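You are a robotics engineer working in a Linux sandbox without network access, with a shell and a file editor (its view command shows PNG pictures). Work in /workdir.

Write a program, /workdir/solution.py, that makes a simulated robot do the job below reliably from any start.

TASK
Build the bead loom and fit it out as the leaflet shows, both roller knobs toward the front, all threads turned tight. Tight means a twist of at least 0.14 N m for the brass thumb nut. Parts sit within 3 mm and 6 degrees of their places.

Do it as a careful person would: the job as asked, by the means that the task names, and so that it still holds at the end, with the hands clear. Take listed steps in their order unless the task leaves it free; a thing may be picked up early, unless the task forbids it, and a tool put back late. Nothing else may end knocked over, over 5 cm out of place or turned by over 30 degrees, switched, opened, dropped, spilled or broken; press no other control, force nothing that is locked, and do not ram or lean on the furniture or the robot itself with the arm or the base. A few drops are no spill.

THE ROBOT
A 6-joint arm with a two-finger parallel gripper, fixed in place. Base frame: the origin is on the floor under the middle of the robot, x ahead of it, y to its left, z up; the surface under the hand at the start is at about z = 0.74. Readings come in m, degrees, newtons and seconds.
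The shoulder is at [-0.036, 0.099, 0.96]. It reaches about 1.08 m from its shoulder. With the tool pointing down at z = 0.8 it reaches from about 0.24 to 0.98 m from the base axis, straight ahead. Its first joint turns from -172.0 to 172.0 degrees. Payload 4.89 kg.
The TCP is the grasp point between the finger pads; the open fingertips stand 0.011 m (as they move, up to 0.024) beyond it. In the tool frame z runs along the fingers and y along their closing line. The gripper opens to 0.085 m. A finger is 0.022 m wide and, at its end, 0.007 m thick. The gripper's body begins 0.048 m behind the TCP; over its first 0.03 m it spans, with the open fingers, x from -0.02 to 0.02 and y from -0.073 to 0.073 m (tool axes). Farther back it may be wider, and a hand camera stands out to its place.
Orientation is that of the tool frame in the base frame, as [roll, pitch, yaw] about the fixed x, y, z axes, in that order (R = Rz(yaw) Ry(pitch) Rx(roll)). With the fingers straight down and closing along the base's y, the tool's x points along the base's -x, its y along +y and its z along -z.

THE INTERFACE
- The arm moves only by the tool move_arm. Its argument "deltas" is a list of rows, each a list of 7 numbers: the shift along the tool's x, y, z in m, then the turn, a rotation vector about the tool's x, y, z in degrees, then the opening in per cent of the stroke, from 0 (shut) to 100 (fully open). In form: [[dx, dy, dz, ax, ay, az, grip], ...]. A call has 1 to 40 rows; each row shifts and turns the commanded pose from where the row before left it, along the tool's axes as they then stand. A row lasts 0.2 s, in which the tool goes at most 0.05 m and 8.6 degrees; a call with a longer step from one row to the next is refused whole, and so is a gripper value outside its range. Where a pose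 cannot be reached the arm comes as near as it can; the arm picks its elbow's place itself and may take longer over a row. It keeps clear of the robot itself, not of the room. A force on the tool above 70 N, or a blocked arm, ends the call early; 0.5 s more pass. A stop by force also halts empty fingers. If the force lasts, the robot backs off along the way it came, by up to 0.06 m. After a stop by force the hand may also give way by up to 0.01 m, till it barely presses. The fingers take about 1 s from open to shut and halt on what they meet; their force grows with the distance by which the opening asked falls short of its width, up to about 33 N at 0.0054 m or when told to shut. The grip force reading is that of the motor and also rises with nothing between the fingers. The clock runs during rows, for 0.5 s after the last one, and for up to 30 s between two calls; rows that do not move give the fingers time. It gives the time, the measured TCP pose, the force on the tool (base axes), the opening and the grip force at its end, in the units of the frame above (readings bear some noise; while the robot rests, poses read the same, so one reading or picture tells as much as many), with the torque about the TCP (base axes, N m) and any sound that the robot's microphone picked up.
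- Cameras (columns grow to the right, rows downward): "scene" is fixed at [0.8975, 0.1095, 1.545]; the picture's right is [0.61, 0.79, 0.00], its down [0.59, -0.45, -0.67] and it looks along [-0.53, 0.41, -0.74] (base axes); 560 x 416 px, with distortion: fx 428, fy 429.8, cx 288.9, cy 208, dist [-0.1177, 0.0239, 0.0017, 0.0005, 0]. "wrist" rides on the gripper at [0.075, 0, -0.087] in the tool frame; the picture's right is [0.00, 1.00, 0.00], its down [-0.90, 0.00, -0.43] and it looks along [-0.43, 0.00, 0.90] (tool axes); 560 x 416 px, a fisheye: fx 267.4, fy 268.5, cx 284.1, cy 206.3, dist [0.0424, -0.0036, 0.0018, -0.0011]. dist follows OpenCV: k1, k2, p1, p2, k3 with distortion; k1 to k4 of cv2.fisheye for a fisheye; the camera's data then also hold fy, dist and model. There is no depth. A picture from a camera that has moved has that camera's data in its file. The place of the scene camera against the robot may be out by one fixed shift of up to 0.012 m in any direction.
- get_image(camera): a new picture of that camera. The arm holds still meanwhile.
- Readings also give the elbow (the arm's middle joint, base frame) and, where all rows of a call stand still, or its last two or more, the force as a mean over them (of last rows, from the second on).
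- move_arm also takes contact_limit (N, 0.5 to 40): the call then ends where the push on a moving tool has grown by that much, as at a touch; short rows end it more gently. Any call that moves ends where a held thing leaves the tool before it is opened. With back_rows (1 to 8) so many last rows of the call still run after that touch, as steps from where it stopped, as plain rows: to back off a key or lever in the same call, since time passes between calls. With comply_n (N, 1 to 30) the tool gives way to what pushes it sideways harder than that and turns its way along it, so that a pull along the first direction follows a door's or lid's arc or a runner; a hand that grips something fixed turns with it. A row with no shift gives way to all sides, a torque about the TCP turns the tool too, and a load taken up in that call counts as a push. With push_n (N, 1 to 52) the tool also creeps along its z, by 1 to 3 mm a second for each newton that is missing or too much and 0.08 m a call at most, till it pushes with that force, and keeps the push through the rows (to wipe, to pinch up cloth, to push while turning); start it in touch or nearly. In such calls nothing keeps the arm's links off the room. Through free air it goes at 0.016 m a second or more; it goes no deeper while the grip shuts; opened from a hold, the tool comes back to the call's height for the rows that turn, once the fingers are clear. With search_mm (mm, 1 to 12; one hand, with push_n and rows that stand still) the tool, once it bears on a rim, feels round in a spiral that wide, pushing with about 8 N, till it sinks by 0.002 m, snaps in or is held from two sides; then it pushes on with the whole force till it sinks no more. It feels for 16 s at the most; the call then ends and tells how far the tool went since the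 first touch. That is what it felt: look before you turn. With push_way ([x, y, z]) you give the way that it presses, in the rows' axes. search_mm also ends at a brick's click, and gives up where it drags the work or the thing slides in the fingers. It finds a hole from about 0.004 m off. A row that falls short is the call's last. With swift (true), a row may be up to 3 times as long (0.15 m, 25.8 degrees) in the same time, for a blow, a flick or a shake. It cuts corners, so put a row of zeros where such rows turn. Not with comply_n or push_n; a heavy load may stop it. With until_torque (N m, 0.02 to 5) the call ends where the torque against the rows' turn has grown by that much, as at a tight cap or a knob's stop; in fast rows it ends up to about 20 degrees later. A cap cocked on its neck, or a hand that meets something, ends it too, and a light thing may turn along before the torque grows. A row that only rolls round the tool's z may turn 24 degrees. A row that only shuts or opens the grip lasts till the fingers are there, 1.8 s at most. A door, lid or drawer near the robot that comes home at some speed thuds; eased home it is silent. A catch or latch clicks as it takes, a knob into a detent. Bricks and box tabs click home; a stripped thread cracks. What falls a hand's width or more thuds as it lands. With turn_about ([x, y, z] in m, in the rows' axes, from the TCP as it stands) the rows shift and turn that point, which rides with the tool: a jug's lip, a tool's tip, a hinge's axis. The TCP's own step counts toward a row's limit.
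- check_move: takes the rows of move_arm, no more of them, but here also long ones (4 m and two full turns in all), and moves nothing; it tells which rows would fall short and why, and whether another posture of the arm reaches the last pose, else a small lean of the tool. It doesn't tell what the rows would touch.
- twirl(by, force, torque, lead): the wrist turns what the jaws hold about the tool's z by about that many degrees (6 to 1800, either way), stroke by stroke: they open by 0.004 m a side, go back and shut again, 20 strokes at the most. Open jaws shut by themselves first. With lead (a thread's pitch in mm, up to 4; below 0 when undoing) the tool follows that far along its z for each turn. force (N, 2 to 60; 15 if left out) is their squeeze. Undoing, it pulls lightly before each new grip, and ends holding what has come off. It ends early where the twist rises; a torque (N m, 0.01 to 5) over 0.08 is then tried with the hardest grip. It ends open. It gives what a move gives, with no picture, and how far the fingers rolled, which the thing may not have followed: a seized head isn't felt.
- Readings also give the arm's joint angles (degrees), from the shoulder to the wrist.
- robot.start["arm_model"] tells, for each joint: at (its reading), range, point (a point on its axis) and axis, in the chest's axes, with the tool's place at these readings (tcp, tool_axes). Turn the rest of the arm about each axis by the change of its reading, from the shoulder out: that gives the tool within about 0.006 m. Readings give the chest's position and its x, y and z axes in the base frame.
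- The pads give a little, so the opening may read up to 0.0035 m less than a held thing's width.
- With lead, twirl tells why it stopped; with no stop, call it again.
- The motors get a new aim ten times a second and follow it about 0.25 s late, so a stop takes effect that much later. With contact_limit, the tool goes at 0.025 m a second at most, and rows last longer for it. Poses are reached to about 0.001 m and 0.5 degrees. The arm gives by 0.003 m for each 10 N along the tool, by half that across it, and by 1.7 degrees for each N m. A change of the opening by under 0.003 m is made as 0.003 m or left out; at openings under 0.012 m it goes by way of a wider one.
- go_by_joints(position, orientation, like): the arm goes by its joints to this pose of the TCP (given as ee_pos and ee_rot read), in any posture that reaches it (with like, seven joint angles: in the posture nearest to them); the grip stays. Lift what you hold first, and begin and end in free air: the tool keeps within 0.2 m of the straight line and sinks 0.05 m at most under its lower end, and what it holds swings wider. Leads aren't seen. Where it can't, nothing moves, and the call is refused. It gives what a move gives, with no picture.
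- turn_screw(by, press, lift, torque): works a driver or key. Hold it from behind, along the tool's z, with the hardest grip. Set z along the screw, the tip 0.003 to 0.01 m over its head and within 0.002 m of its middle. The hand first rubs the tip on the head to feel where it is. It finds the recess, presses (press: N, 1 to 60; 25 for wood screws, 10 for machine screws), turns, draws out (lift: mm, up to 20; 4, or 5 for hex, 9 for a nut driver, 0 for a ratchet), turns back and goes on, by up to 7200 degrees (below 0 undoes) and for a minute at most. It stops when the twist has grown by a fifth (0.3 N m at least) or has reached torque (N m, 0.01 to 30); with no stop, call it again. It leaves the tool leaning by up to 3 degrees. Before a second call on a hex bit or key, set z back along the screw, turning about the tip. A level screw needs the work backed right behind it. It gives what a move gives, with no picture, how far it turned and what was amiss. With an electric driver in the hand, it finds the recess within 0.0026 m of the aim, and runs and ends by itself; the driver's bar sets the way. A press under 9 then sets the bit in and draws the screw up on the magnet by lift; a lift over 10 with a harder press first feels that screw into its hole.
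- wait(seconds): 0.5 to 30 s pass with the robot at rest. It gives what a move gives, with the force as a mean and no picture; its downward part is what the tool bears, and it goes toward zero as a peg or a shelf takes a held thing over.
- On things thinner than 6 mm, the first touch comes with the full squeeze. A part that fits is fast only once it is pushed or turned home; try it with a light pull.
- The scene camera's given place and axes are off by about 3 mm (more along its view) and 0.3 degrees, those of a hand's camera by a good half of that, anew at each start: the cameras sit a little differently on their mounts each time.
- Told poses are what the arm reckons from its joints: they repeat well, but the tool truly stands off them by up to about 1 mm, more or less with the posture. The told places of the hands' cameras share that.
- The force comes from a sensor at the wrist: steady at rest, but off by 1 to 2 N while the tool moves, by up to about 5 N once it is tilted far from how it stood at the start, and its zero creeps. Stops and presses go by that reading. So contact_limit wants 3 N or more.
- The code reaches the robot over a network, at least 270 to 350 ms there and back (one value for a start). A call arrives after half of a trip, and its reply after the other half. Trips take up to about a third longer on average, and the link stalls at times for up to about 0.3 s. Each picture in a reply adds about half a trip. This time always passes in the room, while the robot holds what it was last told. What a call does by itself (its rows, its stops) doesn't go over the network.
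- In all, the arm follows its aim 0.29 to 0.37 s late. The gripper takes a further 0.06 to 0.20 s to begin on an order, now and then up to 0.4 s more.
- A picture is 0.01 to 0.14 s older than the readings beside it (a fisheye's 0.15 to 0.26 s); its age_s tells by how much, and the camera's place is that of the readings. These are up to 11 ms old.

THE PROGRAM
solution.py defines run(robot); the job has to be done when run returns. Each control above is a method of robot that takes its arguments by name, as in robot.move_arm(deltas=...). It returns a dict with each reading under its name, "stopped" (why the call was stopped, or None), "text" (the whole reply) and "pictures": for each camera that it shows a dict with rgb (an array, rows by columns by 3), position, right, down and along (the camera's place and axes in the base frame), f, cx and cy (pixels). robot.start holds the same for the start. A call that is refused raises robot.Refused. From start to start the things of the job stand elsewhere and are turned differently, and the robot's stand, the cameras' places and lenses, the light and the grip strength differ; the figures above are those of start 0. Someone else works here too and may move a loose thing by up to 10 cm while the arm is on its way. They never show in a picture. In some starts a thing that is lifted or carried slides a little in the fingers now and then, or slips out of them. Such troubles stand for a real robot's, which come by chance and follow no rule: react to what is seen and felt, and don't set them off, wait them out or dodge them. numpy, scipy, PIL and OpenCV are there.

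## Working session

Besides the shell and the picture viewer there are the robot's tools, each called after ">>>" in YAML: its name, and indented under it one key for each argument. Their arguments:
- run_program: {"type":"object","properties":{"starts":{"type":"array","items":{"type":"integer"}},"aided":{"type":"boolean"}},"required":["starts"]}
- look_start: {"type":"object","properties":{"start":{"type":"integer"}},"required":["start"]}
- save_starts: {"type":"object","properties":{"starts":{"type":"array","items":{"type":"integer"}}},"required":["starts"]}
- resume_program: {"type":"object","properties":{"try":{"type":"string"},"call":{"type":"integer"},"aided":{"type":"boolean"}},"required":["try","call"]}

Start 0 reads:
time: 0.0
ee_pos: [0.3311, 0.4465, 1.0323]
ee_rot: [-179.9, -0.1, -180.0]
contact_force: [0.0, 0.0, 0.0]
torque: [0.0, 0.0, 0.0]
finger_gap: 0.0852
grip_force: 0.2
joint angles: [43.9, 3.9, 0.0, 102.3, 106.0, 90.0, 43.9]
elbow: [0.0759, 0.0252, 1.384]
chest position: [-0.0, -0.0001, 0.9601]
chest axes: [[1.0, -0.0004, 0.0], [0.0004, 1.0, 0.0], [0.0, 0.0, 1.0]]
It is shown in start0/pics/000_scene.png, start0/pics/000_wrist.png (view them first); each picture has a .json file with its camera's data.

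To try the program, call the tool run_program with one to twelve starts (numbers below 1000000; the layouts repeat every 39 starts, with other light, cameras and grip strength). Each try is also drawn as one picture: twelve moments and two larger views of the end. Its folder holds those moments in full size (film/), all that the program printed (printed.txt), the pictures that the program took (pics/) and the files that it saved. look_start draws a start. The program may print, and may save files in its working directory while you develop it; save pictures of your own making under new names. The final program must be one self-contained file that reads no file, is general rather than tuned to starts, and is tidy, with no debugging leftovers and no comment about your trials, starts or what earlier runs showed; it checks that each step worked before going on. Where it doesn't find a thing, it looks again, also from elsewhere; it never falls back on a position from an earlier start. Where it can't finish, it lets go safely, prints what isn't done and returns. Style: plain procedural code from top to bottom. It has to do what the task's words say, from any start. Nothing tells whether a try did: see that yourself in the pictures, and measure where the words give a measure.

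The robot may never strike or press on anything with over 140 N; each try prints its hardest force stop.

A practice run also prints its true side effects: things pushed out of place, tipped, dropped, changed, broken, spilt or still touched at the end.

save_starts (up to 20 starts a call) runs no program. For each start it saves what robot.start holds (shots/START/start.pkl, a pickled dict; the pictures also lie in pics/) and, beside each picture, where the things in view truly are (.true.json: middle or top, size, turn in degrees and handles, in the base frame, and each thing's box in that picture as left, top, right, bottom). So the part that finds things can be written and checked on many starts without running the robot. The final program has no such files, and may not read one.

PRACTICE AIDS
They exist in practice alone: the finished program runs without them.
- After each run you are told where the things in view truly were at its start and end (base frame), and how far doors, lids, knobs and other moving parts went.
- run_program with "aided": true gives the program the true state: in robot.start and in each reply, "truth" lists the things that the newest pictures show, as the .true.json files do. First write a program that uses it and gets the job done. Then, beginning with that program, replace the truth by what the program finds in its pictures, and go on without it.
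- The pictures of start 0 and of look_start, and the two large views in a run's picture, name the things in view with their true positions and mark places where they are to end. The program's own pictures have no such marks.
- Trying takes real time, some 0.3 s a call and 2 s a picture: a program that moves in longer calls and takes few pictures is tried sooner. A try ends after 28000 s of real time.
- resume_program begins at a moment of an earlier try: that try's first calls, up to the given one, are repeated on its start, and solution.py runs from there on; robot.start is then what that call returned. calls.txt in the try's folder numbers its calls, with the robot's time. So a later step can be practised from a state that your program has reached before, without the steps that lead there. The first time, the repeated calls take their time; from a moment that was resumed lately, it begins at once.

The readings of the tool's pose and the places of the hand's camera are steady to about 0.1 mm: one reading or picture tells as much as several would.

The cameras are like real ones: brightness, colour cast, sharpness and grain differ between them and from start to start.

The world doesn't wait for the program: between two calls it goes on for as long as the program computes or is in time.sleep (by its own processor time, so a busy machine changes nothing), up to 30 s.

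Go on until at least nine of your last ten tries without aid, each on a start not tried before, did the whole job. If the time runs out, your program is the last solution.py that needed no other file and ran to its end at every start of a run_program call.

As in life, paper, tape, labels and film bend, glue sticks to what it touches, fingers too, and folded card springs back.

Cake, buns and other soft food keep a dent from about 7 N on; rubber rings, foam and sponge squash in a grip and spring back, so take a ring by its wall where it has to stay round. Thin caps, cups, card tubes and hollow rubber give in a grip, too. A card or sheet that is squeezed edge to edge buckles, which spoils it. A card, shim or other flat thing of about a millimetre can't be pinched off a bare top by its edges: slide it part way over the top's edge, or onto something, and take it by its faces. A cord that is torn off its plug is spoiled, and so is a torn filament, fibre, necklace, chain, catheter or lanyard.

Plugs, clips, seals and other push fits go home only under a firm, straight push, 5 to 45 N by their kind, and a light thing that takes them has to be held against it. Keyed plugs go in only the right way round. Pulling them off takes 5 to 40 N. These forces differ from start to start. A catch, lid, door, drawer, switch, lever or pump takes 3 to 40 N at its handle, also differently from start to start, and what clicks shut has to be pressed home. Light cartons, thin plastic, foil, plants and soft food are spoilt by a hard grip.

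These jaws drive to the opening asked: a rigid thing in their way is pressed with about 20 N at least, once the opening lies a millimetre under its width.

```bash
cd /workdir; ls -laR . | head -50; cat start0/pics/*.json; nproc; free -g
```

```text
.:
total 16
drwxr-xr-x  4 agent agent 4096 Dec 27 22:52 .
drwxr-xr-x 22 root  root  4096 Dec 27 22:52 ..
drwxr-xr-x  2 agent agent 4096 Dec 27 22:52 pics
drwxr-xr-x  3 agent agent 4096 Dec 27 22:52 start0

./pics:
total 8
drwxr-xr-x 2 agent agent 4096 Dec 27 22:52 .
drwxr-xr-x 4 agent agent 4096 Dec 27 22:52 ..

./start0:
total 12
drwxr-xr-x 3 agent agent 4096 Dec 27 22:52 .
drwxr-xr-x 4 agent agent 4096 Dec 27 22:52 ..
drwxr-xr-x 2 agent agent 4096 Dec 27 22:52 pics

./start0/pics:
total 744
drwxr-xr-x 2 agent agent   4096 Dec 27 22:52 .
drwxr-xr-x 3 agent agent   4096 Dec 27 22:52 ..
-rw-r--r-- 1 agent agent    274 Jan  1  1970 000_scene.json
-rw-r--r-- 1 agent agent 369605 Jan  1  1970 000_scene.png
-rw-r--r-- 1 agent agent    269 Jan  1  1970 000_wrist.json
-rw-r--r-- 1 agent agent 371173 Jan  1  1970 000_wrist.png
{"position": [0.8975, 0.1095, 1.545], "right": [0.6081, 0.7939, 0.0], "down": [0.5891, -0.4513, -0.6703], "along": [-0.5321, 0.4076, -0.7421], "f": 428.0, "cx": 288.9, "cy": 208.0, "fy": 429.8, "dist": [-0.1177, 0.0239, 0.0017, 0.0005, 0], "model": "radial", "age_s": 0.076}{"position": [0.2559, 0.4464, 1.1204], "right": [-0.0, 1.0, -0.0013], "down": [0.9034, 0.0006, 0.429], "along": [0.429, -0.0011, -0.9034], "f": 267.4, "cx": 284.1, "cy": 206.3, "fy": 268.5, "dist": [0.0424, -0.0036, 0.0018, -0.0011], "model": "fisheye", "age_s": 0.183}2
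               total        used        free      shared  buff/cache   available
Mem:               3           0           3           0           0           3
Swap:              0           0           0
```

View /workdir/start0/pics/000_scene.png

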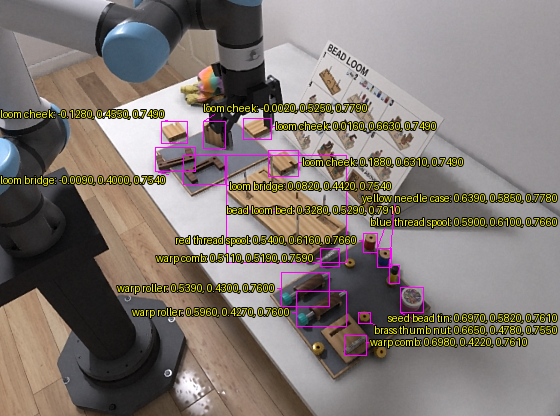

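View /workdir/start0/pics/000_wrist.png

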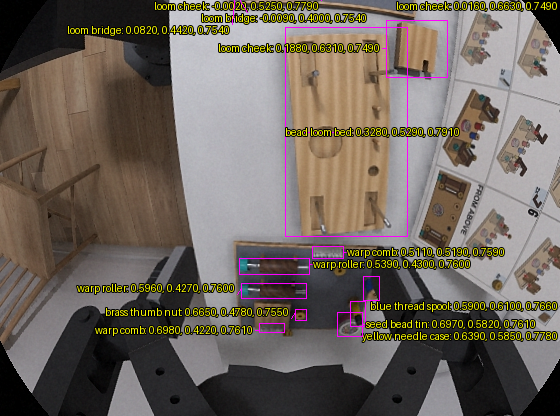

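>>> save_starts:
  starts: [0,1,2,3,4,5,6,7,8,9,10,11,12,13,14,15,16,17,18,19]

```text
shots/0: start.pkl, pics/000_scene.true.json, pics/000_wrist.true.json
shots/1: start.pkl, pics/000_scene.true.json, pics/000_wrist.true.json
shots/2: start.pkl, pics/000_scene.true.json, pics/000_wrist.true.json
shots/3: start.pkl, pics/000_scene.true.json, pics/000_wrist.true.json
shots/4: start.pkl, pics/000_scene.true.json, pics/000_wrist.true.json
shots/5: start.pkl, pics/000_scene.true.json, pics/000_wrist.true.json
shots/6: start.pkl, pics/000_scene.true.json, pics/000_wrist.true.json
shots/7: start.pkl, pics/000_scene.true.json, pics/000_wrist.true.json
shots/8: start.pkl, pics/000_scene.true.json, pics/000_wrist.true.json
shots/9: start.pkl, pics/000_scene.true.json, pics/000_wrist.true.json
shots/10: start.pkl, pics/000_scene.true.json, pics/000_wrist.true.json
shots/11: start.pkl, pics/000_scene.true.json, pics/000_wrist.true.json
shots/12: start.pkl, pics/000_scene.true.json, pics/000_wrist.true.json
shots/13: start.pkl, pics/000_scene.true.json, pics/000_wrist.true.json
shots/14: start.pkl, pics/000_scene.true.json, pics/000_wrist.true.json
shots/15: start.pkl, pics/000_scene.true.json, pics/000_wrist.true.json
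shots/16: start.pkl, pics/000_scene.true.json, pics/000_wrist.true.json
shots/17: start.pkl, pics/000_scene.true.json, pics/000_wrist.true.json
shots/18: start.pkl, pics/000_scene.true.json, pics/000_wrist.true.json
shots/19: start.pkl, pics/000_scene.true.json, pics/000_wrist.true.json
```

>>> look_start:
  start: 1

```text
time: 0.0
ee_pos: [0.5425, 0.3051, 1.0648]
ee_rot: [-180.0, 0.0, -180.0]
contact_force: [0.0, 0.0, 0.0]
torque: [0.0, 0.0, 0.0]
finger_gap: 0.0851
grip_force: 0.1
joint angles: [18.8, 9.4, 0.0, 91.2, 100.7, 90.0, 18.7]
elbow: [0.124, 0.0291, 1.379]
chest position: [-0.0, 0.0, 0.9599]
chest axes: [[1.0, 0.0, 0.0], [0.0, 1.0, 0.0], [0.0, 0.0, 1.0]]
pictures: runs/002_start1/pics/000_scene.png, runs/002_start1/pics/000_wrist.png
```

```bash
cd /workdir; ls -R shots/0 runs; python3 -c "
import json
for c in ['scene','wrist']:
    d=json.load(open(f'shots/0/pics/000_{c}.true.json'))
    if isinstance(d,dict):
        for k,v in d.items(): 
            if isinstance(v,list):
                for x in v: print(k,x)
            else: print(k,v)
    else:
        for x in d: print(x)
import pickle
s=pickle.load(open('shots/0/start.pkl','rb'))
for k,v in s.items():
    if k!='pictures': print(k,v)
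print({k:{a:b for a,b in v.items() if a!='rgb'} for k,v in s['pictures'].items()})
"; python3 -c "
import cv2, numpy, scipy, sys; print(cv2.__version__, numpy.__version__, scipy.__version__, sys.version)"; pip list 2>/dev/null; which gcc g++ clang
```

```text
runs:
002_start1

runs/002_start1:
pics

runs/002_start1/pics:
000_scene.json
000_scene.png
000_wrist.json
000_wrist.png

shots/0:
pics
start.pkl

shots/0/pics:
000_scene.json
000_scene.png
000_scene.true.json
000_wrist.json
000_wrist.png
000_wrist.true.json
time_s 0.0
things {'name': 'bead loom bed', 'centre': [0.328, 0.529, 0.791], 'size': [0.292, 0.136, 0.102], 'yaw': 5.0, 'tilt': 0, 'foot_top_z': [0.74, 0.842], 'box': [226, 155, 346, 262]}
things {'name': 'loom cheek', 'centre': [-0.128, 0.455, 0.749], 'size': [0.057, 0.018, 0.063], 'yaw': 85.0, 'tilt': 90, 'foot_top_z': [0.74, 0.758], 'box': [161, 121, 187, 143]}
things {'name': 'loom cheek', 'centre': [0.016, 0.663, 0.749], 'size': [0.057, 0.018, 0.063], 'yaw': -1.0, 'tilt': 90, 'foot_top_z': [0.74, 0.758], 'box': [243, 118, 271, 139]}
things {'name': 'loom cheek', 'centre': [-0.002, 0.525, 0.779], 'size': [0.057, 0.018, 0.063], 'yaw': -156.0, 'tilt': 0, 'foot_top_z': [0.748, 0.811], 'box': [203, 121, 225, 148]}
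things {'name': 'loom cheek', 'centre': [0.188, 0.631, 0.749], 'size': [0.057, 0.018, 0.063], 'yaw': 87.0, 'tilt': 90, 'foot_top_z': [0.74, 0.758], 'box': [268, 150, 298, 176]}
things {'name': 'warp roller', 'centre': [0.539, 0.43, 0.76], 'size': [0.024, 0.118, 0.024], 'yaw': -3.0, 'tilt': 2, 'foot_top_z': [0.748, 0.772], 'box': [281, 272, 329, 306]}
things {'name': 'loom bridge', 'centre': [-0.009, 0.4, 0.754], 'size': [0.053, 0.102, 0.012], 'yaw': 164.0, 'tilt': 0, 'foot_top_z': [0.748, 0.76], 'box': [155, 147, 195, 171]}
things {'name': 'warp comb', 'centre': [0.511, 0.519, 0.759], 'size': [0.006, 0.048, 0.022], 'yaw': -4.0, 'tilt': 0, 'foot_top_z': [0.748, 0.77], 'box': [320, 248, 339, 266]}
things {'name': 'warp roller', 'centre': [0.596, 0.427, 0.76], 'size': [0.024, 0.118, 0.024], 'yaw': -3.0, 'tilt': 2, 'foot_top_z': [0.748, 0.772], 'box': [296, 291, 346, 326]}
things {'name': 'loom bridge', 'centre': [0.082, 0.442, 0.754], 'size': [0.053, 0.102, 0.012], 'yaw': -1.0, 'tilt': 0, 'foot_top_z': [0.748, 0.76], 'box': [183, 155, 225, 184]}
things {'name': 'warp comb', 'centre': [0.698, 0.422, 0.761], 'size': [0.006, 0.048, 0.022], 'yaw': -3.0, 'tilt': 0, 'foot_top_z': [0.75, 0.772], 'box': [344, 335, 366, 355]}
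things {'name': 'red thread spool', 'centre': [0.54, 0.616, 0.766], 'size': [0.026, 0.026, 0.036], 'yaw': -155.0, 'tilt': 0, 'foot_top_z': [0.748, 0.784], 'box': [363, 233, 377, 252]}
things {'name': 'blue thread spool', 'centre': [0.59, 0.61, 0.766], 'size': [0.026, 0.026, 0.036], 'yaw': 82.0, 'tilt': 0, 'foot_top_z': [0.748, 0.784], 'box': [377, 248, 391, 267]}
things {'name': 'yellow needle case', 'centre': [0.639, 0.585, 0.778], 'size': [0.015, 0.015, 0.06], 'yaw': -3.0, 'tilt': 0, 'foot_top_z': [0.748, 0.808], 'box': [389, 265, 399, 283]}
things {'name': 'seed bead tin', 'centre': [0.697, 0.582, 0.761], 'size': [0.046, 0.046, 0.026], 'yaw': -3.0, 'tilt': 0, 'foot_top_z': [0.748, 0.774], 'box': [400, 287, 423, 312]}
things {'name': 'brass thumb nut', 'centre': [0.665, 0.478, 0.755], 'size': [0.022, 0.022, 0.014], 'yaw': 99.0, 'tilt': 0, 'foot_top_z': [0.748, 0.762], 'box': [358, 312, 370, 323]}
time_s 0.0
things {'name': 'bead loom bed', 'centre': [0.328, 0.529, 0.791], 'size': [0.292, 0.136, 0.102], 'yaw': 5.0, 'tilt': 0, 'foot_top_z': [0.74, 0.842], 'box': [285, 27, 407, 236]}
things {'name': 'loom cheek', 'centre': [-0.128, 0.455, 0.749], 'size': [0.057, 0.018, 0.063], 'yaw': 85.0, 'tilt': 90, 'foot_top_z': [0.74, 0.758]}
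things {'name': 'loom cheek', 'centre': [0.016, 0.663, 0.749], 'size': [0.057, 0.018, 0.063], 'yaw': -1.0, 'tilt': 90, 'foot_top_z': [0.74, 0.758], 'box': [399, -83, 475, -23]}
things {'name': 'loom cheek', 'centre': [-0.002, 0.525, 0.779], 'size': [0.057, 0.018, 0.063], 'yaw': -156.0, 'tilt': 0, 'foot_top_z': [0.748, 0.811], 'box': [325, -112, 380, -61]}
things {'name': 'loom cheek', 'centre': [0.188, 0.631, 0.749], 'size': [0.057, 0.018, 0.063], 'yaw': 87.0, 'tilt': 90, 'foot_top_z': [0.74, 0.758], 'box': [386, 20, 447, 77]}
things {'name': 'warp roller', 'centre': [0.539, 0.43, 0.76], 'size': [0.024, 0.118, 0.024], 'yaw': -3.0, 'tilt': 2, 'foot_top_z': [0.748, 0.772], 'box': [239, 258, 309, 274]}
things {'name': 'loom bridge', 'centre': [-0.009, 0.4, 0.754], 'size': [0.053, 0.102, 0.012], 'yaw': 164.0, 'tilt': 0, 'foot_top_z': [0.748, 0.76], 'box': [201, -113, 293, -62]}
things {'name': 'warp comb', 'centre': [0.511, 0.519, 0.759], 'size': [0.006, 0.048, 0.022], 'yaw': -4.0, 'tilt': 0, 'foot_top_z': [0.748, 0.77], 'box': [312, 246, 343, 258]}
things {'name': 'warp roller', 'centre': [0.596, 0.427, 0.76], 'size': [0.024, 0.118, 0.024], 'yaw': -3.0, 'tilt': 2, 'foot_top_z': [0.748, 0.772], 'box': [241, 283, 306, 298]}
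things {'name': 'loom bridge', 'centre': [0.082, 0.442, 0.754], 'size': [0.053, 0.102, 0.012], 'yaw': -1.0, 'tilt': 0, 'foot_top_z': [0.748, 0.76], 'box': [236, -57, 325, -17]}
things {'name': 'warp comb', 'centre': [0.698, 0.422, 0.761], 'size': [0.006, 0.048, 0.022], 'yaw': -3.0, 'tilt': 0, 'foot_top_z': [0.75, 0.772], 'box': [259, 323, 284, 332]}
things {'name': 'red thread spool', 'centre': [0.54, 0.616, 0.766], 'size': [0.026, 0.026, 0.036], 'yaw': -155.0, 'tilt': 0, 'foot_top_z': [0.748, 0.784]}
things {'name': 'blue thread spool', 'centre': [0.59, 0.61, 0.766], 'size': [0.026, 0.026, 0.036], 'yaw': 82.0, 'tilt': 0, 'foot_top_z': [0.748, 0.784], 'box': [363, 276, 379, 300]}
things {'name': 'yellow needle case', 'centre': [0.639, 0.585, 0.778], 'size': [0.015, 0.015, 0.06], 'yaw': -3.0, 'tilt': 0, 'foot_top_z': [0.748, 0.808], 'box': [350, 301, 365, 326]}
things {'name': 'seed bead tin', 'centre': [0.697, 0.582, 0.761], 'size': [0.046, 0.046, 0.026], 'yaw': -3.0, 'tilt': 0, 'foot_top_z': [0.748, 0.774], 'box': [337, 312, 362, 336]}
things {'name': 'brass thumb nut', 'centre': [0.665, 0.478, 0.755], 'size': [0.022, 0.022, 0.014], 'yaw': 99.0, 'tilt': 0, 'foot_top_z': [0.748, 0.762], 'box': [295, 309, 306, 320]}
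stopped None
text time: 0.0
ee_pos: [0.3311, 0.4465, 1.0323]
ee_rot: [-179.9, -0.1, -180.0]
contact_force: [0.0, 0.0, 0.0]
torque: [0.0, 0.0, 0.0]
finger_gap: 0.0852
grip_force: 0.2
joint angles: [43.9, 3.9, 0.0, 102.3, 106.0, 90.0, 43.9]
elbow: [0.0759, 0.0252, 1.384]
chest position: [-0.0, -0.0001, 0.9601]
chest axes: [[1.0, -0.0004, 0.0], [0.0004, 1.0, 0.0], [0.0, 0.0, 1.0]]
time 0.0
ee_pos [0.3311, 0.4465, 1.0323]
ee_rot [-179.9, -0.1, -180.0]
contact_force [0.0, 0.0, 0.0]
torque [0.0, 0.0, 0.0]
finger_gap 0.0852
grip_force 0.2
joint angles [43.9, 3.9, 0.0, 102.3, 106.0, 90.0, 43.9]
elbow [0.0759, 0.0252, 1.384]
chest position [-0.0, -0.0001, 0.9601]
chest axes [[1.0, -0.0004, 0.0], [0.0004, 1.0, 0.0], [0.0, 0.0, 1.0]]
arm_model {'at': [43.91, 3.9, 0.0, 102.29, 106.03, 90.03, 43.91], 'range': [[-170.0, 170.0], [-95.0, 112.0], [0.0, 0.0], [2.0, 164.0], [-66.0, 273.0], [-170.0, 170.0], [-175.0, 175.0]], 'point': [[0.06, 0.0, 0.0], [-0.0357, 0.0994, 0.0], [-0.0357, 0.0994, 0.0], [0.076, 0.0251, 0.424], [0.3471, 0.2862, 0.3147], [0.2591, 0.3777, 0.3147], [0.3309, 0.4468, 0.2145]], 'axis': [[0.0, 0.0, 1.0], [-0.6936, 0.7204, 0.0], [0.0, 0.0, 0.0], [-0.6936, 0.7204, 0.0], [0.6936, -0.7204, 0.0], [-0.7204, -0.6936, 0.0027], [-0.0016, -0.0022, -1.0]], 'slides': [False, False, False, False, False, False, False], 'tcp': [0.3307, 0.4465, 0.0724], 'tool_axes': [[-1.0, -0.0001, 0.0016], [-0.0001, 1.0, -0.0022], [-0.0016, -0.0022, -1.0]]}
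{'scene': {'position': array([0.8975, 0.1095, 1.545 ]), 'right': array([0.6081, 0.7939, 0.    ]), 'down': array([ 0.5891, -0.4513, -0.6703]), 'along': array([-0.5321,  0.4076, -0.7421]), 'f': 428.0, 'cx': 288.9, 'cy': 208.0, 'fy': 429.8, 'dist': array([-0.1177,  0.0239,  0.0017,  0.0005,  0.    ]), 'model': 'radial', 'age_s': 0.076}, 'wrist': {'position': array([0.2559, 0.4464, 1.1204]), 'right': array([-0.    ,  1.    , -0.0013]), 'down': array([9.034e-01, 6.000e-04, 4.290e-01]), 'along': array([ 0.429 , -0.0011, -0.9034]), 'f': 267.4, 'cx': 284.1, 'cy': 206.3, 'fy': 268.5, 'dist': array([ 0.0424, -0.0036,  0.0018, -0.0011]), 'model': 'fisheye', 'age_s': 0.183}}
4.12.0 2.3.5 1.16.1 3.13.15 (main, Aug  5 2026, 12:25:43) [GCC 15.3.0]which: no gcc in (/usr/local/sbin:/usr/local/bin:/usr/sbin:/usr/bin:/sbin:/bin)
which: no g++ in (/usr/local/sbin:/usr/local/bin:/usr/sbin:/usr/bin:/sbin:/bin)
which: no clang in (/usr/local/sbin:/usr/local/bin:/usr/sbin:/usr/bin:/sbin:/bin)
```

View /workdir/runs/002_start1/pics/000_scene.png

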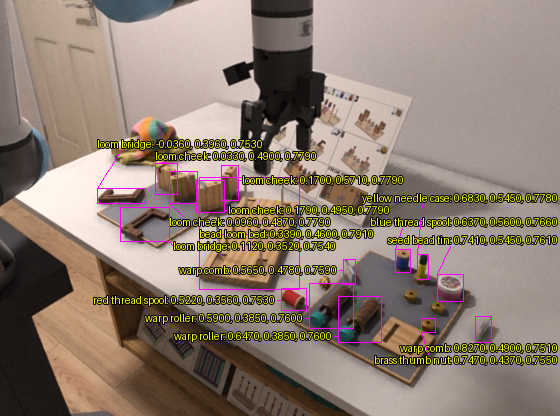

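View /workdir/runs/002_start1/pics/000_wrist.png

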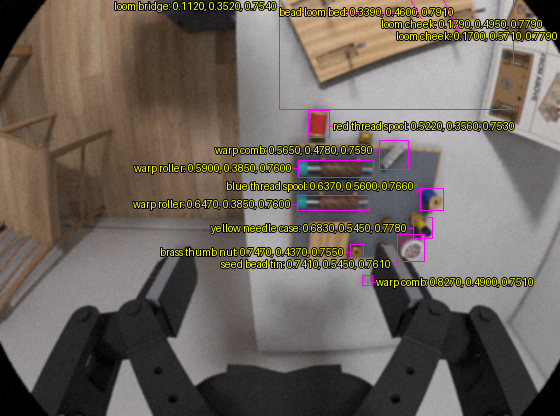

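>>> save_starts:
  starts: [20,21,22,23,24,25,26,27,28,29,30,31,32,33,34,35,36,37,38]

```text
shots/20: start.pkl, pics/000_scene.true.json, pics/000_wrist.true.json
shots/21: start.pkl, pics/000_scene.true.json, pics/000_wrist.true.json
shots/22: start.pkl, pics/000_scene.true.json, pics/000_wrist.true.json
shots/23: start.pkl, pics/000_scene.true.json, pics/000_wrist.true.json
shots/24: start.pkl, pics/000_scene.true.json, pics/000_wrist.true.json
shots/25: start.pkl, pics/000_scene.true.json, pics/000_wrist.true.json
shots/26: start.pkl, pics/000_scene.true.json, pics/000_wrist.true.json
shots/27: start.pkl, pics/000_scene.true.json, pics/000_wrist.true.json
shots/28: start.pkl, pics/000_scene.true.json, pics/000_wrist.true.json
shots/29: start.pkl, pics/000_scene.true.json, pics/000_wrist.true.json
shots/30: start.pkl, pics/000_scene.true.json, pics/000_wrist.true.json
shots/31: start.pkl, pics/000_scene.true.json, pics/000_wrist.true.json
shots/32: start.pkl, pics/000_scene.true.json, pics/000_wrist.true.json
shots/33: start.pkl, pics/000_scene.true.json, pics/000_wrist.true.json
shots/34: start.pkl, pics/000_scene.true.json, pics/000_wrist.true.json
shots/35: start.pkl, pics/000_scene.true.json, pics/000_wrist.true.json
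shots/36: start.pkl, pics/000_scene.true.json, pics/000_wrist.true.json
shots/37: start.pkl, pics/000_scene.true.json, pics/000_wrist.true.json
shots/38: start.pkl, pics/000_scene.true.json, pics/000_wrist.true.json
```

```bash
cd /workdir; mkdir -p v; cat > sheet.py <<'E'
import pickle,cv2,numpy as np,sys
def load(s): return pickle.load(open(f'shots/{s}/start.pkl','rb'))
for k in range(0,39,6):
    ims=[]
    for s in range(k,k+6):
        try: im=load(s)['pictures']['scene']['rgb'][:,:,::-1].copy()
        except Exception as e: im=np.zeros((416,560,3),np.uint8)
        cv2.putText(im,str(s),(5,25),0,0.8,(0,0,255),2); ims.append(im)
    cv2.imwrite(f'v/sc{k}.png',np.vstack([np.hstack(ims[:3]),np.hstack(ims[3:])]))
E
python3 sheet.py
```

```text
(no output)
```

View /workdir/v/sc0.png

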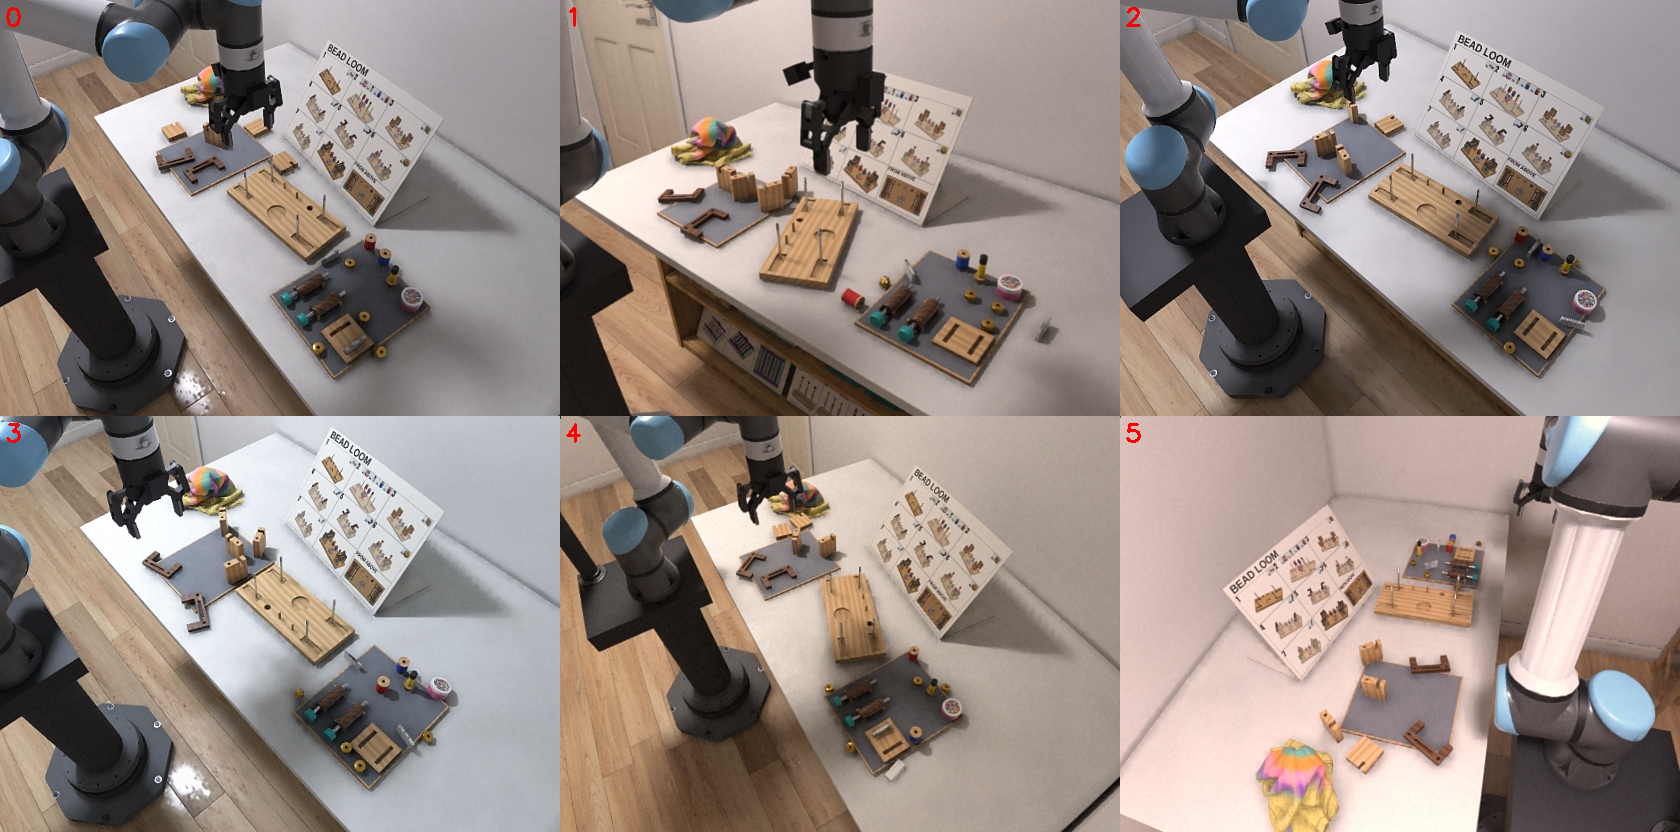

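View /workdir/v/sc6.png

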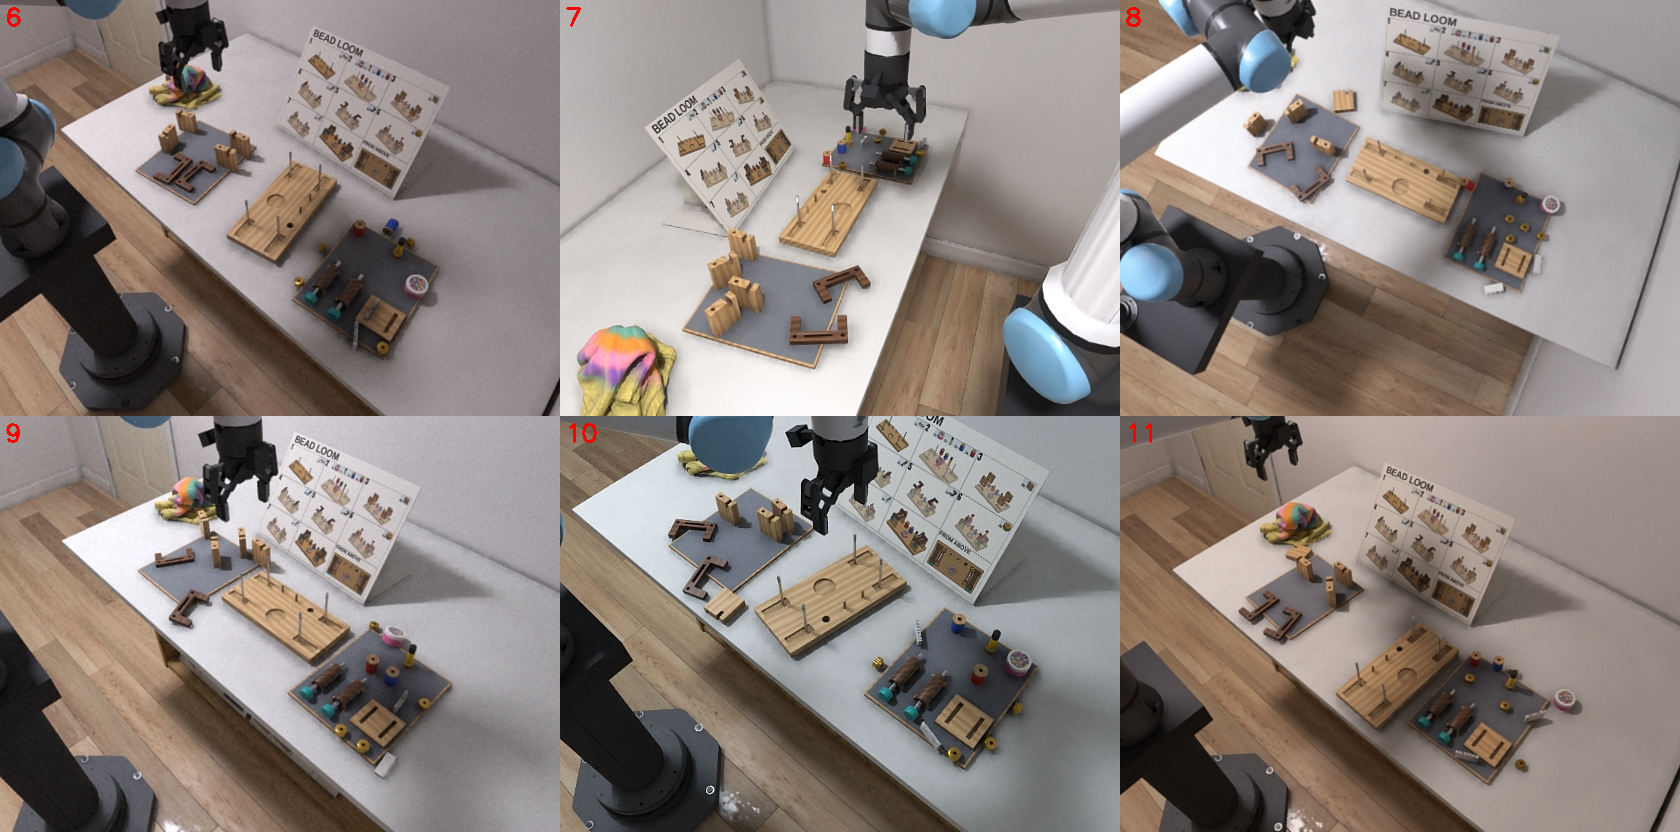

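```bash
cd /workdir; cat > tr.py <<'E'
import json,pickle,collections
def truth(s):
    a=json.load(open(f'shots/{s}/pics/000_scene.true.json'))['things']
    b=json.load(open(f'shots/{s}/pics/000_wrist.true.json'))['things']
    return a if len(a)>=len(b) else b
if __name__=='__main__':
  for s in range(39):
    t=truth(s)
    st=pickle.load(open(f'shots/{s}/start.pkl','rb'))
    d=collections.defaultdict(list)
    for x in t: d[x['name']].append(x)
    b=d['bead loom bed'][0]
    print(s,len(t),'bed',b['centre'],b['yaw'],'ch',[x['tilt'] for x in d['loom cheek']],'br',[(x['tilt'],x['foot_top_z'][0]) for x in d['loom bridge']],'ro',[(x['tilt'],x['yaw']) for x in d['warp roller']],'co',[x['tilt'] for x in d['warp comb']], [(k[:3],v[0]['tilt'],len(v)) for k,v in d.items() if k not in('bead loom bed','loom cheek','loom bridge','warp roller','warp comb')])
E
python3 tr.py
```

```text
0 16 bed [0.328, 0.529, 0.791] 5.0 ch [90, 90, 0, 90] br [(0, 0.748), (0, 0.748)] ro [(2, -3.0), (2, -3.0)] co [0, 0] [('red', 0, 1), ('blu', 0, 1), ('yel', 0, 1), ('see', 0, 1), ('bra', 0, 1)]
1 16 bed [0.339, 0.46, 0.791] 115.0 ch [0, 0, 0, 0] br [(7, 0.74), (0, 0.748)] ro [(2, 0.0), (2, 0.0)] co [0, 0] [('red', 90, 1), ('blu', 0, 1), ('yel', 0, 1), ('see', 0, 1), ('bra', 0, 1)]
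2 16 bed [0.415, 0.426, 0.791] 6.0 ch [90, 0, 0, 0] br [(0, 0.748), (9, 0.74)] ro [(2, -1.0), (2, -1.0)] co [0, 0] [('red', 0, 1), ('blu', 0, 1), ('yel', 0, 1), ('see', 0, 1), ('bra', 0, 1)]
3 16 bed [0.357, 0.597, 0.791] -180.0 ch [0, 0, 0, 0] br [(0, 0.748), (8, 0.74)] ro [(2, 0.0), (2, 0.0)] co [0, 0] [('red', 0, 1), ('blu', 0, 1), ('yel', 0, 1), ('see', 16, 1), ('bra', 90, 1)]
4 16 bed [0.427, 0.452, 0.791] -21.0 ch [90, 85, 0, 0] br [(0, 0.748), (0, 0.748)] ro [(2, 0.0), (2, 0.0)] co [0, 90] [('red', 0, 1), ('blu', 0, 1), ('yel', 0, 1), ('see', 0, 1), ('bra', 15, 1)]
5 16 bed [0.487, 0.42, 0.791] -87.0 ch [0, 90, 0, 0] br [(0, 0.748), (8, 0.74)] ro [(2, 0.0), (2, 0.0)] co [0, 0] [('red', 0, 1), ('blu', 90, 1), ('yel', 0, 1), ('see', 0, 1), ('bra', 0, 1)]
6 16 bed [0.403, 0.464, 0.791] -80.0 ch [0, 0, 0, 0] br [(0, 0.748), (0, 0.748)] ro [(2, 6.0), (2, 6.0)] co [0, 0] [('red', 0, 1), ('blu', 90, 1), ('yel', 0, 1), ('see', 0, 1), ('bra', 90, 1)]
7 16 bed [0.325, 0.565, 0.791] 0.0 ch [0, 0, 0, 0] br [(0, 0.748), (0, 0.748)] ro [(2, 0.0), (2, 0.0)] co [0, 0] [('red', 0, 1), ('blu', 0, 1), ('yel', 0, 1), ('see', 20, 1), ('bra', 0, 1)]
8 16 bed [0.425, 0.465, 0.791] 0.0 ch [0, 0, 0, 90] br [(0, 0.748), (0, 0.748)] ro [(2, 0.0), (2, 0.0)] co [100, 111] [('red', 47, 1), ('blu', 0, 1), ('yel', 0, 1), ('see', 0, 1), ('bra', 0, 1)]
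9 16 bed [0.325, 0.615, 0.791] 0.0 ch [0, 0, 0, 0] br [(0, 0.748), (9, 0.74)] ro [(2, -2.0), (2, -2.0)] co [0, 90] [('red', 0, 1), ('blu', 0, 1), ('yel', 0, 1), ('see', 20, 1), ('bra', 15, 1)]
10 16 bed [0.365, 0.492, 0.791] -102.0 ch [0, 90, 0, 0] br [(0, 0.748), (8, 0.74)] ro [(2, 0.0), (2, 0.0)] co [0, 0] [('red', 0, 1), ('blu', 0, 1), ('yel', 0, 1), ('see', 0, 1), ('bra', 15, 1)]
11 16 bed [0.408, 0.505, 0.791] 88.0 ch [0, 90, 0, 0] br [(0, 0.748), (0, 0.748)] ro [(2, 0.0), (2, 0.0)] co [0, 0] [('red', 0, 1), ('blu', 0, 1), ('yel', 0, 1), ('see', 0, 1), ('bra', 180, 1)]
12 16 bed [0.626, 0.089, 0.791] 56.0 ch [0, 0, 0, 90] br [(0, 0.748), (0, 0.748)] ro [(2, -44.0), (2, -44.0)] co [19, 0] [('red', 0, 1), ('blu', 0, 1), ('yel', 0, 1), ('see', 0, 1), ('bra', 0, 1)]
13 16 bed [0.594, 0.064, 0.791] -45.0 ch [90, 0, 68, 0] br [(8, 0.74), (0, 0.748)] ro [(2, -43.0), (2, -43.0)] co [14, 15] [('red', 0, 1), ('blu', 0, 1), ('yel', 0, 1), ('see', 0, 1), ('bra', 0, 1)]
14 16 bed [0.475, 0.582, 0.791] -173.0 ch [0, 90, 0, 90] br [(7, 0.74), (0, 0.748)] ro [(2, 0.0), (2, 0.0)] co [14, 0] [('red', 0, 1), ('blu', 90, 1), ('yel', 0, 1), ('see', 0, 1), ('bra', 0, 1)]
15 16 bed [0.429, 0.512, 0.791] 2.0 ch [0, 0, 0, 0] br [(0, 0.748), (0, 0.748)] ro [(2, 0.0), (2, 0.0)] co [0, 0] [('red', 0, 1), ('blu', 0, 1), ('yel', 0, 1), ('see', 0, 1), ('bra', 0, 1)]
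16 16 bed [0.577, 0.05, 0.791] -45.0 ch [0, 0, 0, 0] br [(8, 0.74), (0, 0.748)] ro [(2, -45.0), (2, -45.0)] co [90, 0] [('red', 46, 1), ('blu', 0, 1), ('yel', 0, 1), ('see', 0, 1), ('bra', 0, 1)]
17 16 bed [0.337, 0.479, 0.791] 4.0 ch [0, 0, 0, 0] br [(0, 0.748), (14, 0.74)] ro [(2, 3.0), (2, 3.0)] co [0, 0] [('red', 0, 1), ('blu', 0, 1), ('yel', 0, 1), ('see', 19, 1), ('bra', 0, 1)]
18 16 bed [0.27, 0.605, 0.791] -3.0 ch [0, 0, 0, 0] br [(0, 0.748), (0, 0.748)] ro [(2, 0.0), (2, 0.0)] co [0, 90] [('red', 90, 1), ('blu', 90, 1), ('yel', 0, 1), ('see', 0, 1), ('bra', 0, 1)]
19 16 bed [0.665, 0.064, 0.791] -45.0 ch [0, 0, 0, 0] br [(0, 0.748), (0, 0.748)] ro [(2, -45.0), (2, -45.0)] co [0, 0] [('red', 0, 1), ('blu', 0, 1), ('yel', 0, 1), ('see', 0, 1), ('bra', 90, 1)]
20 16 bed [0.375, 0.548, 0.791] -5.0 ch [0, 0, 0, 0] br [(0, 0.748), (0, 0.748)] ro [(3, 179.0), (2, 0.0)] co [0, 0] [('red', 0, 1), ('blu', 0, 1), ('yel', 0, 1), ('see', 16, 1), ('bra', 0, 1)]
21 16 bed [0.373, 0.421, 0.791] -1.0 ch [0, 0, 90, 0] br [(0, 0.748), (7, 0.74)] ro [(2, 0.0), (2, 0.0)] co [113, 0] [('red', 0, 1), ('blu', 0, 1), ('yel', 0, 1), ('see', 15, 1), ('bra', 0, 1)]
22 16 bed [0.435, 0.511, 0.791] -2.0 ch [0, 0, 0, 0] br [(0, 0.748), (0, 0.748)] ro [(2, 1.0), (2, 1.0)] co [0, 0] [('red', 90, 1), ('blu', 90, 1), ('yel', 0, 1), ('see', 0, 1), ('bra', 0, 1)]
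23 16 bed [0.48, -0.337, 0.791] -96.0 ch [90, 0, 0, 90] br [(0, 0.748), (0, 0.748)] ro [(2, -88.0), (2, -88.0)] co [0, 0] [('red', 0, 1), ('blu', 0, 1), ('yel', 0, 1), ('see', 0, 1), ('bra', 0, 1)]
24 16 bed [0.425, 0.565, 0.791] 0.0 ch [0, 0, 0, 67] br [(0, 0.748), (0, 0.748)] ro [(2, 0.0), (2, 0.0)] co [0, 0] [('red', 0, 1), ('blu', 0, 1), ('yel', 0, 1), ('see', 19, 1), ('bra', 15, 1)]
25 16 bed [0.458, 0.565, 0.791] -93.0 ch [0, 0, 0, 90] br [(0, 0.748)] ro [(2, -2.0), (2, -2.0)] co [0, 0] [('red', 0, 1), ('blu', 90, 1), ('yel', 0, 1), ('see', 0, 1), ('bra', 0, 2)]
26 16 bed [0.418, 0.535, 0.791] 1.0 ch [0, 0, 90, 0] br [(8, 0.74), (0, 0.748)] ro [(2, 6.0), (2, 6.0)] co [0, 0] [('red', 0, 1), ('blu', 0, 1), ('yel', 0, 1), ('see', 0, 1), ('bra', 0, 1)]
27 16 bed [0.658, -0.079, 0.791] -100.0 ch [0, 0, 0, 0] br [(0, 0.748), (0, 0.748)] ro [(2, -90.0), (2, -90.0)] co [90, 0] [('red', 0, 1), ('blu', 0, 1), ('yel', 0, 1), ('see', 0, 1), ('bra', 0, 1)]
28 16 bed [0.352, 0.592, 0.791] 97.0 ch [0, 0, 0, 0] br [(0, 0.748), (0, 0.748)] ro [(2, 0.0), (2, 0.0)] co [0, 16] [('red', 90, 1), ('blu', 0, 1), ('yel', 0, 1), ('see', 0, 1), ('bra', 0, 1)]
29 16 bed [0.46, 0.447, 0.791] -2.0 ch [0, 0, 0, 0] br [(0, 0.748), (0, 0.748)] ro [(2, 0.0), (2, 0.0)] co [0, 0] [('red', 90, 1), ('blu', 0, 1), ('yel', 0, 1), ('see', 19, 1), ('bra', 0, 1)]
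30 16 bed [0.325, 0.565, 0.791] 0.0 ch [0, 0, 0, 0] br [(11, 0.74), (0, 0.748)] ro [(2, 3.0), (2, 3.0)] co [0, 13] [('red', 90, 1), ('blu', 0, 1), ('yel', 0, 1), ('see', 20, 1), ('bra', 0, 1)]
31 16 bed [0.475, 0.412, 0.791] 61.0 ch [0, 0, 0, 0] br [(0, 0.748), (0, 0.748)] ro [(2, 0.0), (2, 0.0)] co [0, 112] [('red', 0, 1), ('blu', 90, 1), ('yel', 0, 1), ('see', 0, 1), ('bra', 0, 1)]
32 16 bed [0.473, 0.505, 0.791] -165.0 ch [0, 0, 0, 0] br [(0, 0.748), (8, 0.74)] ro [(2, 0.0), (2, 0.0)] co [0, 0] [('red', 0, 1), ('blu', 90, 1), ('yel', 0, 1), ('see', 0, 1), ('bra', 0, 1)]
33 16 bed [0.332, 0.417, 0.791] 1.0 ch [0, 0, 0, 0] br [(0, 0.748), (0, 0.748)] ro [(2, 0.0), (2, 0.0)] co [0, 0] [('red', 0, 1), ('blu', 0, 1), ('yel', 0, 1), ('see', 18, 1), ('bra', 0, 1)]
34 16 bed [0.32, 0.445, 0.791] 4.0 ch [88, 0, 0, 0] br [(0, 0.748), (0, 0.748)] ro [(2, 0.0), (2, 0.0)] co [0, 113] [('red', 0, 1), ('blu', 0, 1), ('yel', 0, 1), ('see', 20, 1), ('bra', 0, 1)]
35 16 bed [0.428, 0.455, 0.791] -168.0 ch [0, 90, 0, 0] br [(0, 0.748), (0, 0.748)] ro [(2, 0.0), (2, 0.0)] co [90, 0] [('red', 90, 1), ('blu', 90, 1), ('yel', 0, 1), ('see', 20, 1), ('bra', 15, 1)]
36 16 bed [0.354, 0.545, 0.791] -69.0 ch [0, 0, 0, 0] br [(0, 0.748), (0, 0.748)] ro [(2, 0.0), (2, 0.0)] co [90, 0] [('red', 0, 1), ('blu', 0, 1), ('yel', 0, 1), ('see', 0, 1), ('bra', 15, 1)]
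37 16 bed [0.476, 0.599, 0.791] 4.0 ch [0, 0, 0, 0] br [(0, 0.748), (0, 0.748)] ro [(2, 0.0), (2, 0.0)] co [0, 0] [('red', 90, 1), ('blu', 90, 1), ('yel', 0, 1), ('see', 19, 1), ('bra', 15, 1)]
38 16 bed [0.436, 0.593, 0.791] 0.0 ch [0, 0, 0, 0] br [(0, 0.748), (0, 0.748)] ro [(2, 0.0), (2, 0.0)] co [0, 0] [('red', 0, 1), ('blu', 0, 1), ('yel', 0, 1), ('see', 17, 1), ('bra', 0, 1)]
```

```bash
cd /workdir; cat > base.py <<'E'
import numpy as np, cv2, pickle, time
from scipy.spatial.transform import Rotation as Rot
np.set_printoptions(precision=4,suppress=True,linewidth=160)
def rpy(r): return Rot.from_euler('xyz',r,degrees=True).as_matrix()
def unit(v):
    v=np.asarray(v,float); return v/np.linalg.norm(v)
def cam_axes(c): return np.array([c['right'],c['down'],c['along']],float)
def project(c,P):
    P=np.asarray(P,float); q=(P-c['position'])@cam_axes(c).T
    d=c['dist']
    if c['model']=='fisheye':
        r=np.hypot(q[...,0],q[...,1])+1e-12; t=np.arctan2(r,q[...,2]); t2=t*t
        s=t*(1+t2*(d[0]+t2*(d[1]+t2*(d[2]+t2*d[3]))))/r
        x=q[...,0]*s;y=q[...,1]*s
    else:
        a=q[...,0]/q[...,2];b=q[...,1]/q[...,2];r2=a*a+b*b
        k=1+r2*(d[0]+r2*(d[1]+r2*d[4]))
        x=a*k+2*d[2]*a*b+d[3]*(r2+2*a*a); y=b*k+d[2]*(r2+2*b*b)+2*d[3]*a*b
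    return np.stack([c['f']*x+c['cx'],c['fy']*y+c['cy']],-1)
def rays(c,uv):
    uv=np.asarray(uv,float); x=(uv[...,0]-c['cx'])/c['f']; y=(uv[...,1]-c['cy'])/c['fy']; d=c['dist']
    if c['model']=='fisheye':
        rd=np.hypot(x,y)+1e-12; t=rd.copy()
        for _ in range(8):
            t2=t*t; t=rd/(1+t2*(d[0]+t2*(d[1]+t2*(d[2]+t2*d[3]))))
        v=np.stack([np.sin(t)*x/rd,np.sin(t)*y/rd,np.cos(t)],-1)
    else:
        a,b=x.copy(),y.copy()
        for _ in range(12):
            r2=a*a+b*b;k=1+r2*(d[0]+r2*(d[1]+r2*d[4]))
            a,b=(x-2*d[2]*a*b-d[3]*(r2+2*a*a))/k,(y-d[2]*(r2+2*b*b)-2*d[3]*a*b)/k
        v=np.stack([a,b,np.ones_like(a)],-1); v/=np.linalg.norm(v,axis=-1,keepdims=True)
    return v@cam_axes(c)
def onplane(c,uv,z):
    v=rays(c,uv); t=(z-c['position'][2])/v[...,2]
    return c['position']+v*t[...,None]
CAM_P=np.array([0.075,0,-0.087]); CAM_A=unit([-0.43,0,0.90])
def tool_for_cam(pos,along,right):
    along=unit(along); right=unit(np.asarray(right,float)-along*np.dot(right,along)); down=np.cross(along,right)
    Ct=np.array([[0,1,0],np.cross(CAM_A,[0,1,0]),CAM_A]).T
    R=np.array([right,down,along]).T@Ct.T
    return np.asarray(pos)-R@CAM_P,R
def down(yaw): return rpy([180,0,180+yaw])
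class Arm:
    def __init__(s,robot):
        s.r=robot; s.last=robot.start; s.p=np.array(s.last['ee_pos']); s.R=rpy(s.last['ee_rot']); s.g=100; s.n=0
    def rows(s,p,R,g=None,step=0.045,ang=8):
        if g is None: g=s.g
        dv=Rot.from_matrix(s.R.T@R).as_rotvec()
        n=int(max(1,np.ceil(np.linalg.norm(p-s.p)/step),np.ceil(np.degrees(np.linalg.norm(dv))/ang)))
        out=[];d=(p-s.p)/n;Rs=Rot.from_rotvec(dv/n).as_matrix();Rc=s.R
        for i in range(n):
            out.append([*map(float,Rc.T@d),*map(float,np.degrees(dv/n)),float(g)]);Rc=Rc@Rs
        s.p=np.array(p,float);s.R=R;s.g=g
        return out
    def go(s,p,R=None,g=None,step=0.045,ang=8,**k):
        rows=s.rows(np.asarray(p,float),s.R if R is None else R,g,step,ang)
        for i in range(0,len(rows),40):
            s.last=s.r.move_arm(deltas=rows[i:i+40],**k)
        e=np.array(s.last['ee_pos'])-s.p; a=np.degrees(Rot.from_matrix(s.R.T@rpy(s.last['ee_rot'])).as_rotvec())
        print('go',s.p,'err',e*1e3,a,'F',s.last['contact_force'],'gap',s.last['finger_gap'],s.last['stopped'],'t',s.last['time'],list(s.last['pictures']))
        if s.last['stopped'] or np.linalg.norm(e)>0.005:
            print(s.last['text']); s.sync()
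        return s.last
    def sync(s):
        s.p=np.array(s.last['ee_pos']); s.R=rpy(s.last['ee_rot'])
    def shot(s,name,cam='wrist'):
        r=s.r.get_image(camera=cam); pickle.dump(r,open(f'{name}.pkl','wb')); return r
E
cat > mk.sh <<'E'
#!/bin/bash
cat base.py $1 > solution.py
E
chmod +x mk.sh
python3 -c "
from base import *
s=pickle.load(open('shots/0/start.pkl','rb'));c=s['pictures']['scene'];w=s['pictures']['wrist']
A,B=onplane(c,[[282,140],[385,226]],0.74);print(A,B)
u=unit(B-A)
for uv,P in (((329,41),A),((443,119),B)):
    v=rays(c,uv);t=np.dot(P-c['position'],u)/np.dot(v,u);print(c['position']+v*t)
"
```

```text
[0.0927 0.7002 0.74  ] [0.5108 0.703  0.74  ]
[0.0916 0.8639 1.0029]
[0.51   0.8204 1.0083]
```

```bash
cd /workdir; cat > e1.py <<'E'
def run(robot):
    a=Arm(robot)
    A=np.array([0.093,0.701,0.74]);U=np.array([0.418,0,0]);V=np.array([0,0.14,0.263])
    n=unit([0,-0.884,0.467])
    k=0
    a.go([0.3,0.45,1.05],down(-90))
    for v,us in ((0.78,(0.17,0.5,0.83)),(0.47,(0.83,0.5,0.17)),(0.17,(0.17,0.5,0.83))):
        for u in us:
            P=A+U*u+V*v
            d=n if v>0.3 else unit([0,-0.62,0.78])
            p,R=tool_for_cam(P+d*(0.15 if v>0.3 else 0.17),-d,[-1,0,0])
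            if k==0: p0,R0=p,R
            a.go(p+[0,-0.02,0.02],R); a.go(p,R); a.shot(f'leaf{k}'); k+=1
    a.go([0.33,0.45,1.05],down(0))
    k=0
    for x,y,z,yaw in ((0.33,0.53,0.9,0),(0.43,0.53,0.87,0),(0.27,0.53,0.87,0),(0.58,0.43,0.84,0),(0.7,0.45,0.84,0),(0.6,0.58,0.85,0),(0.06,0.44,0.84,0),(0.0,0.53,0.86,0),(0.2,0.63,0.84,0)):
        a.go([x,y,0.93],down(yaw)); a.go([x,y,z]); a.shot(f'top{k}'); k+=1; a.go([x,y,0.93])
E
./mk.sh e1.py
```

```text
(no output)
```

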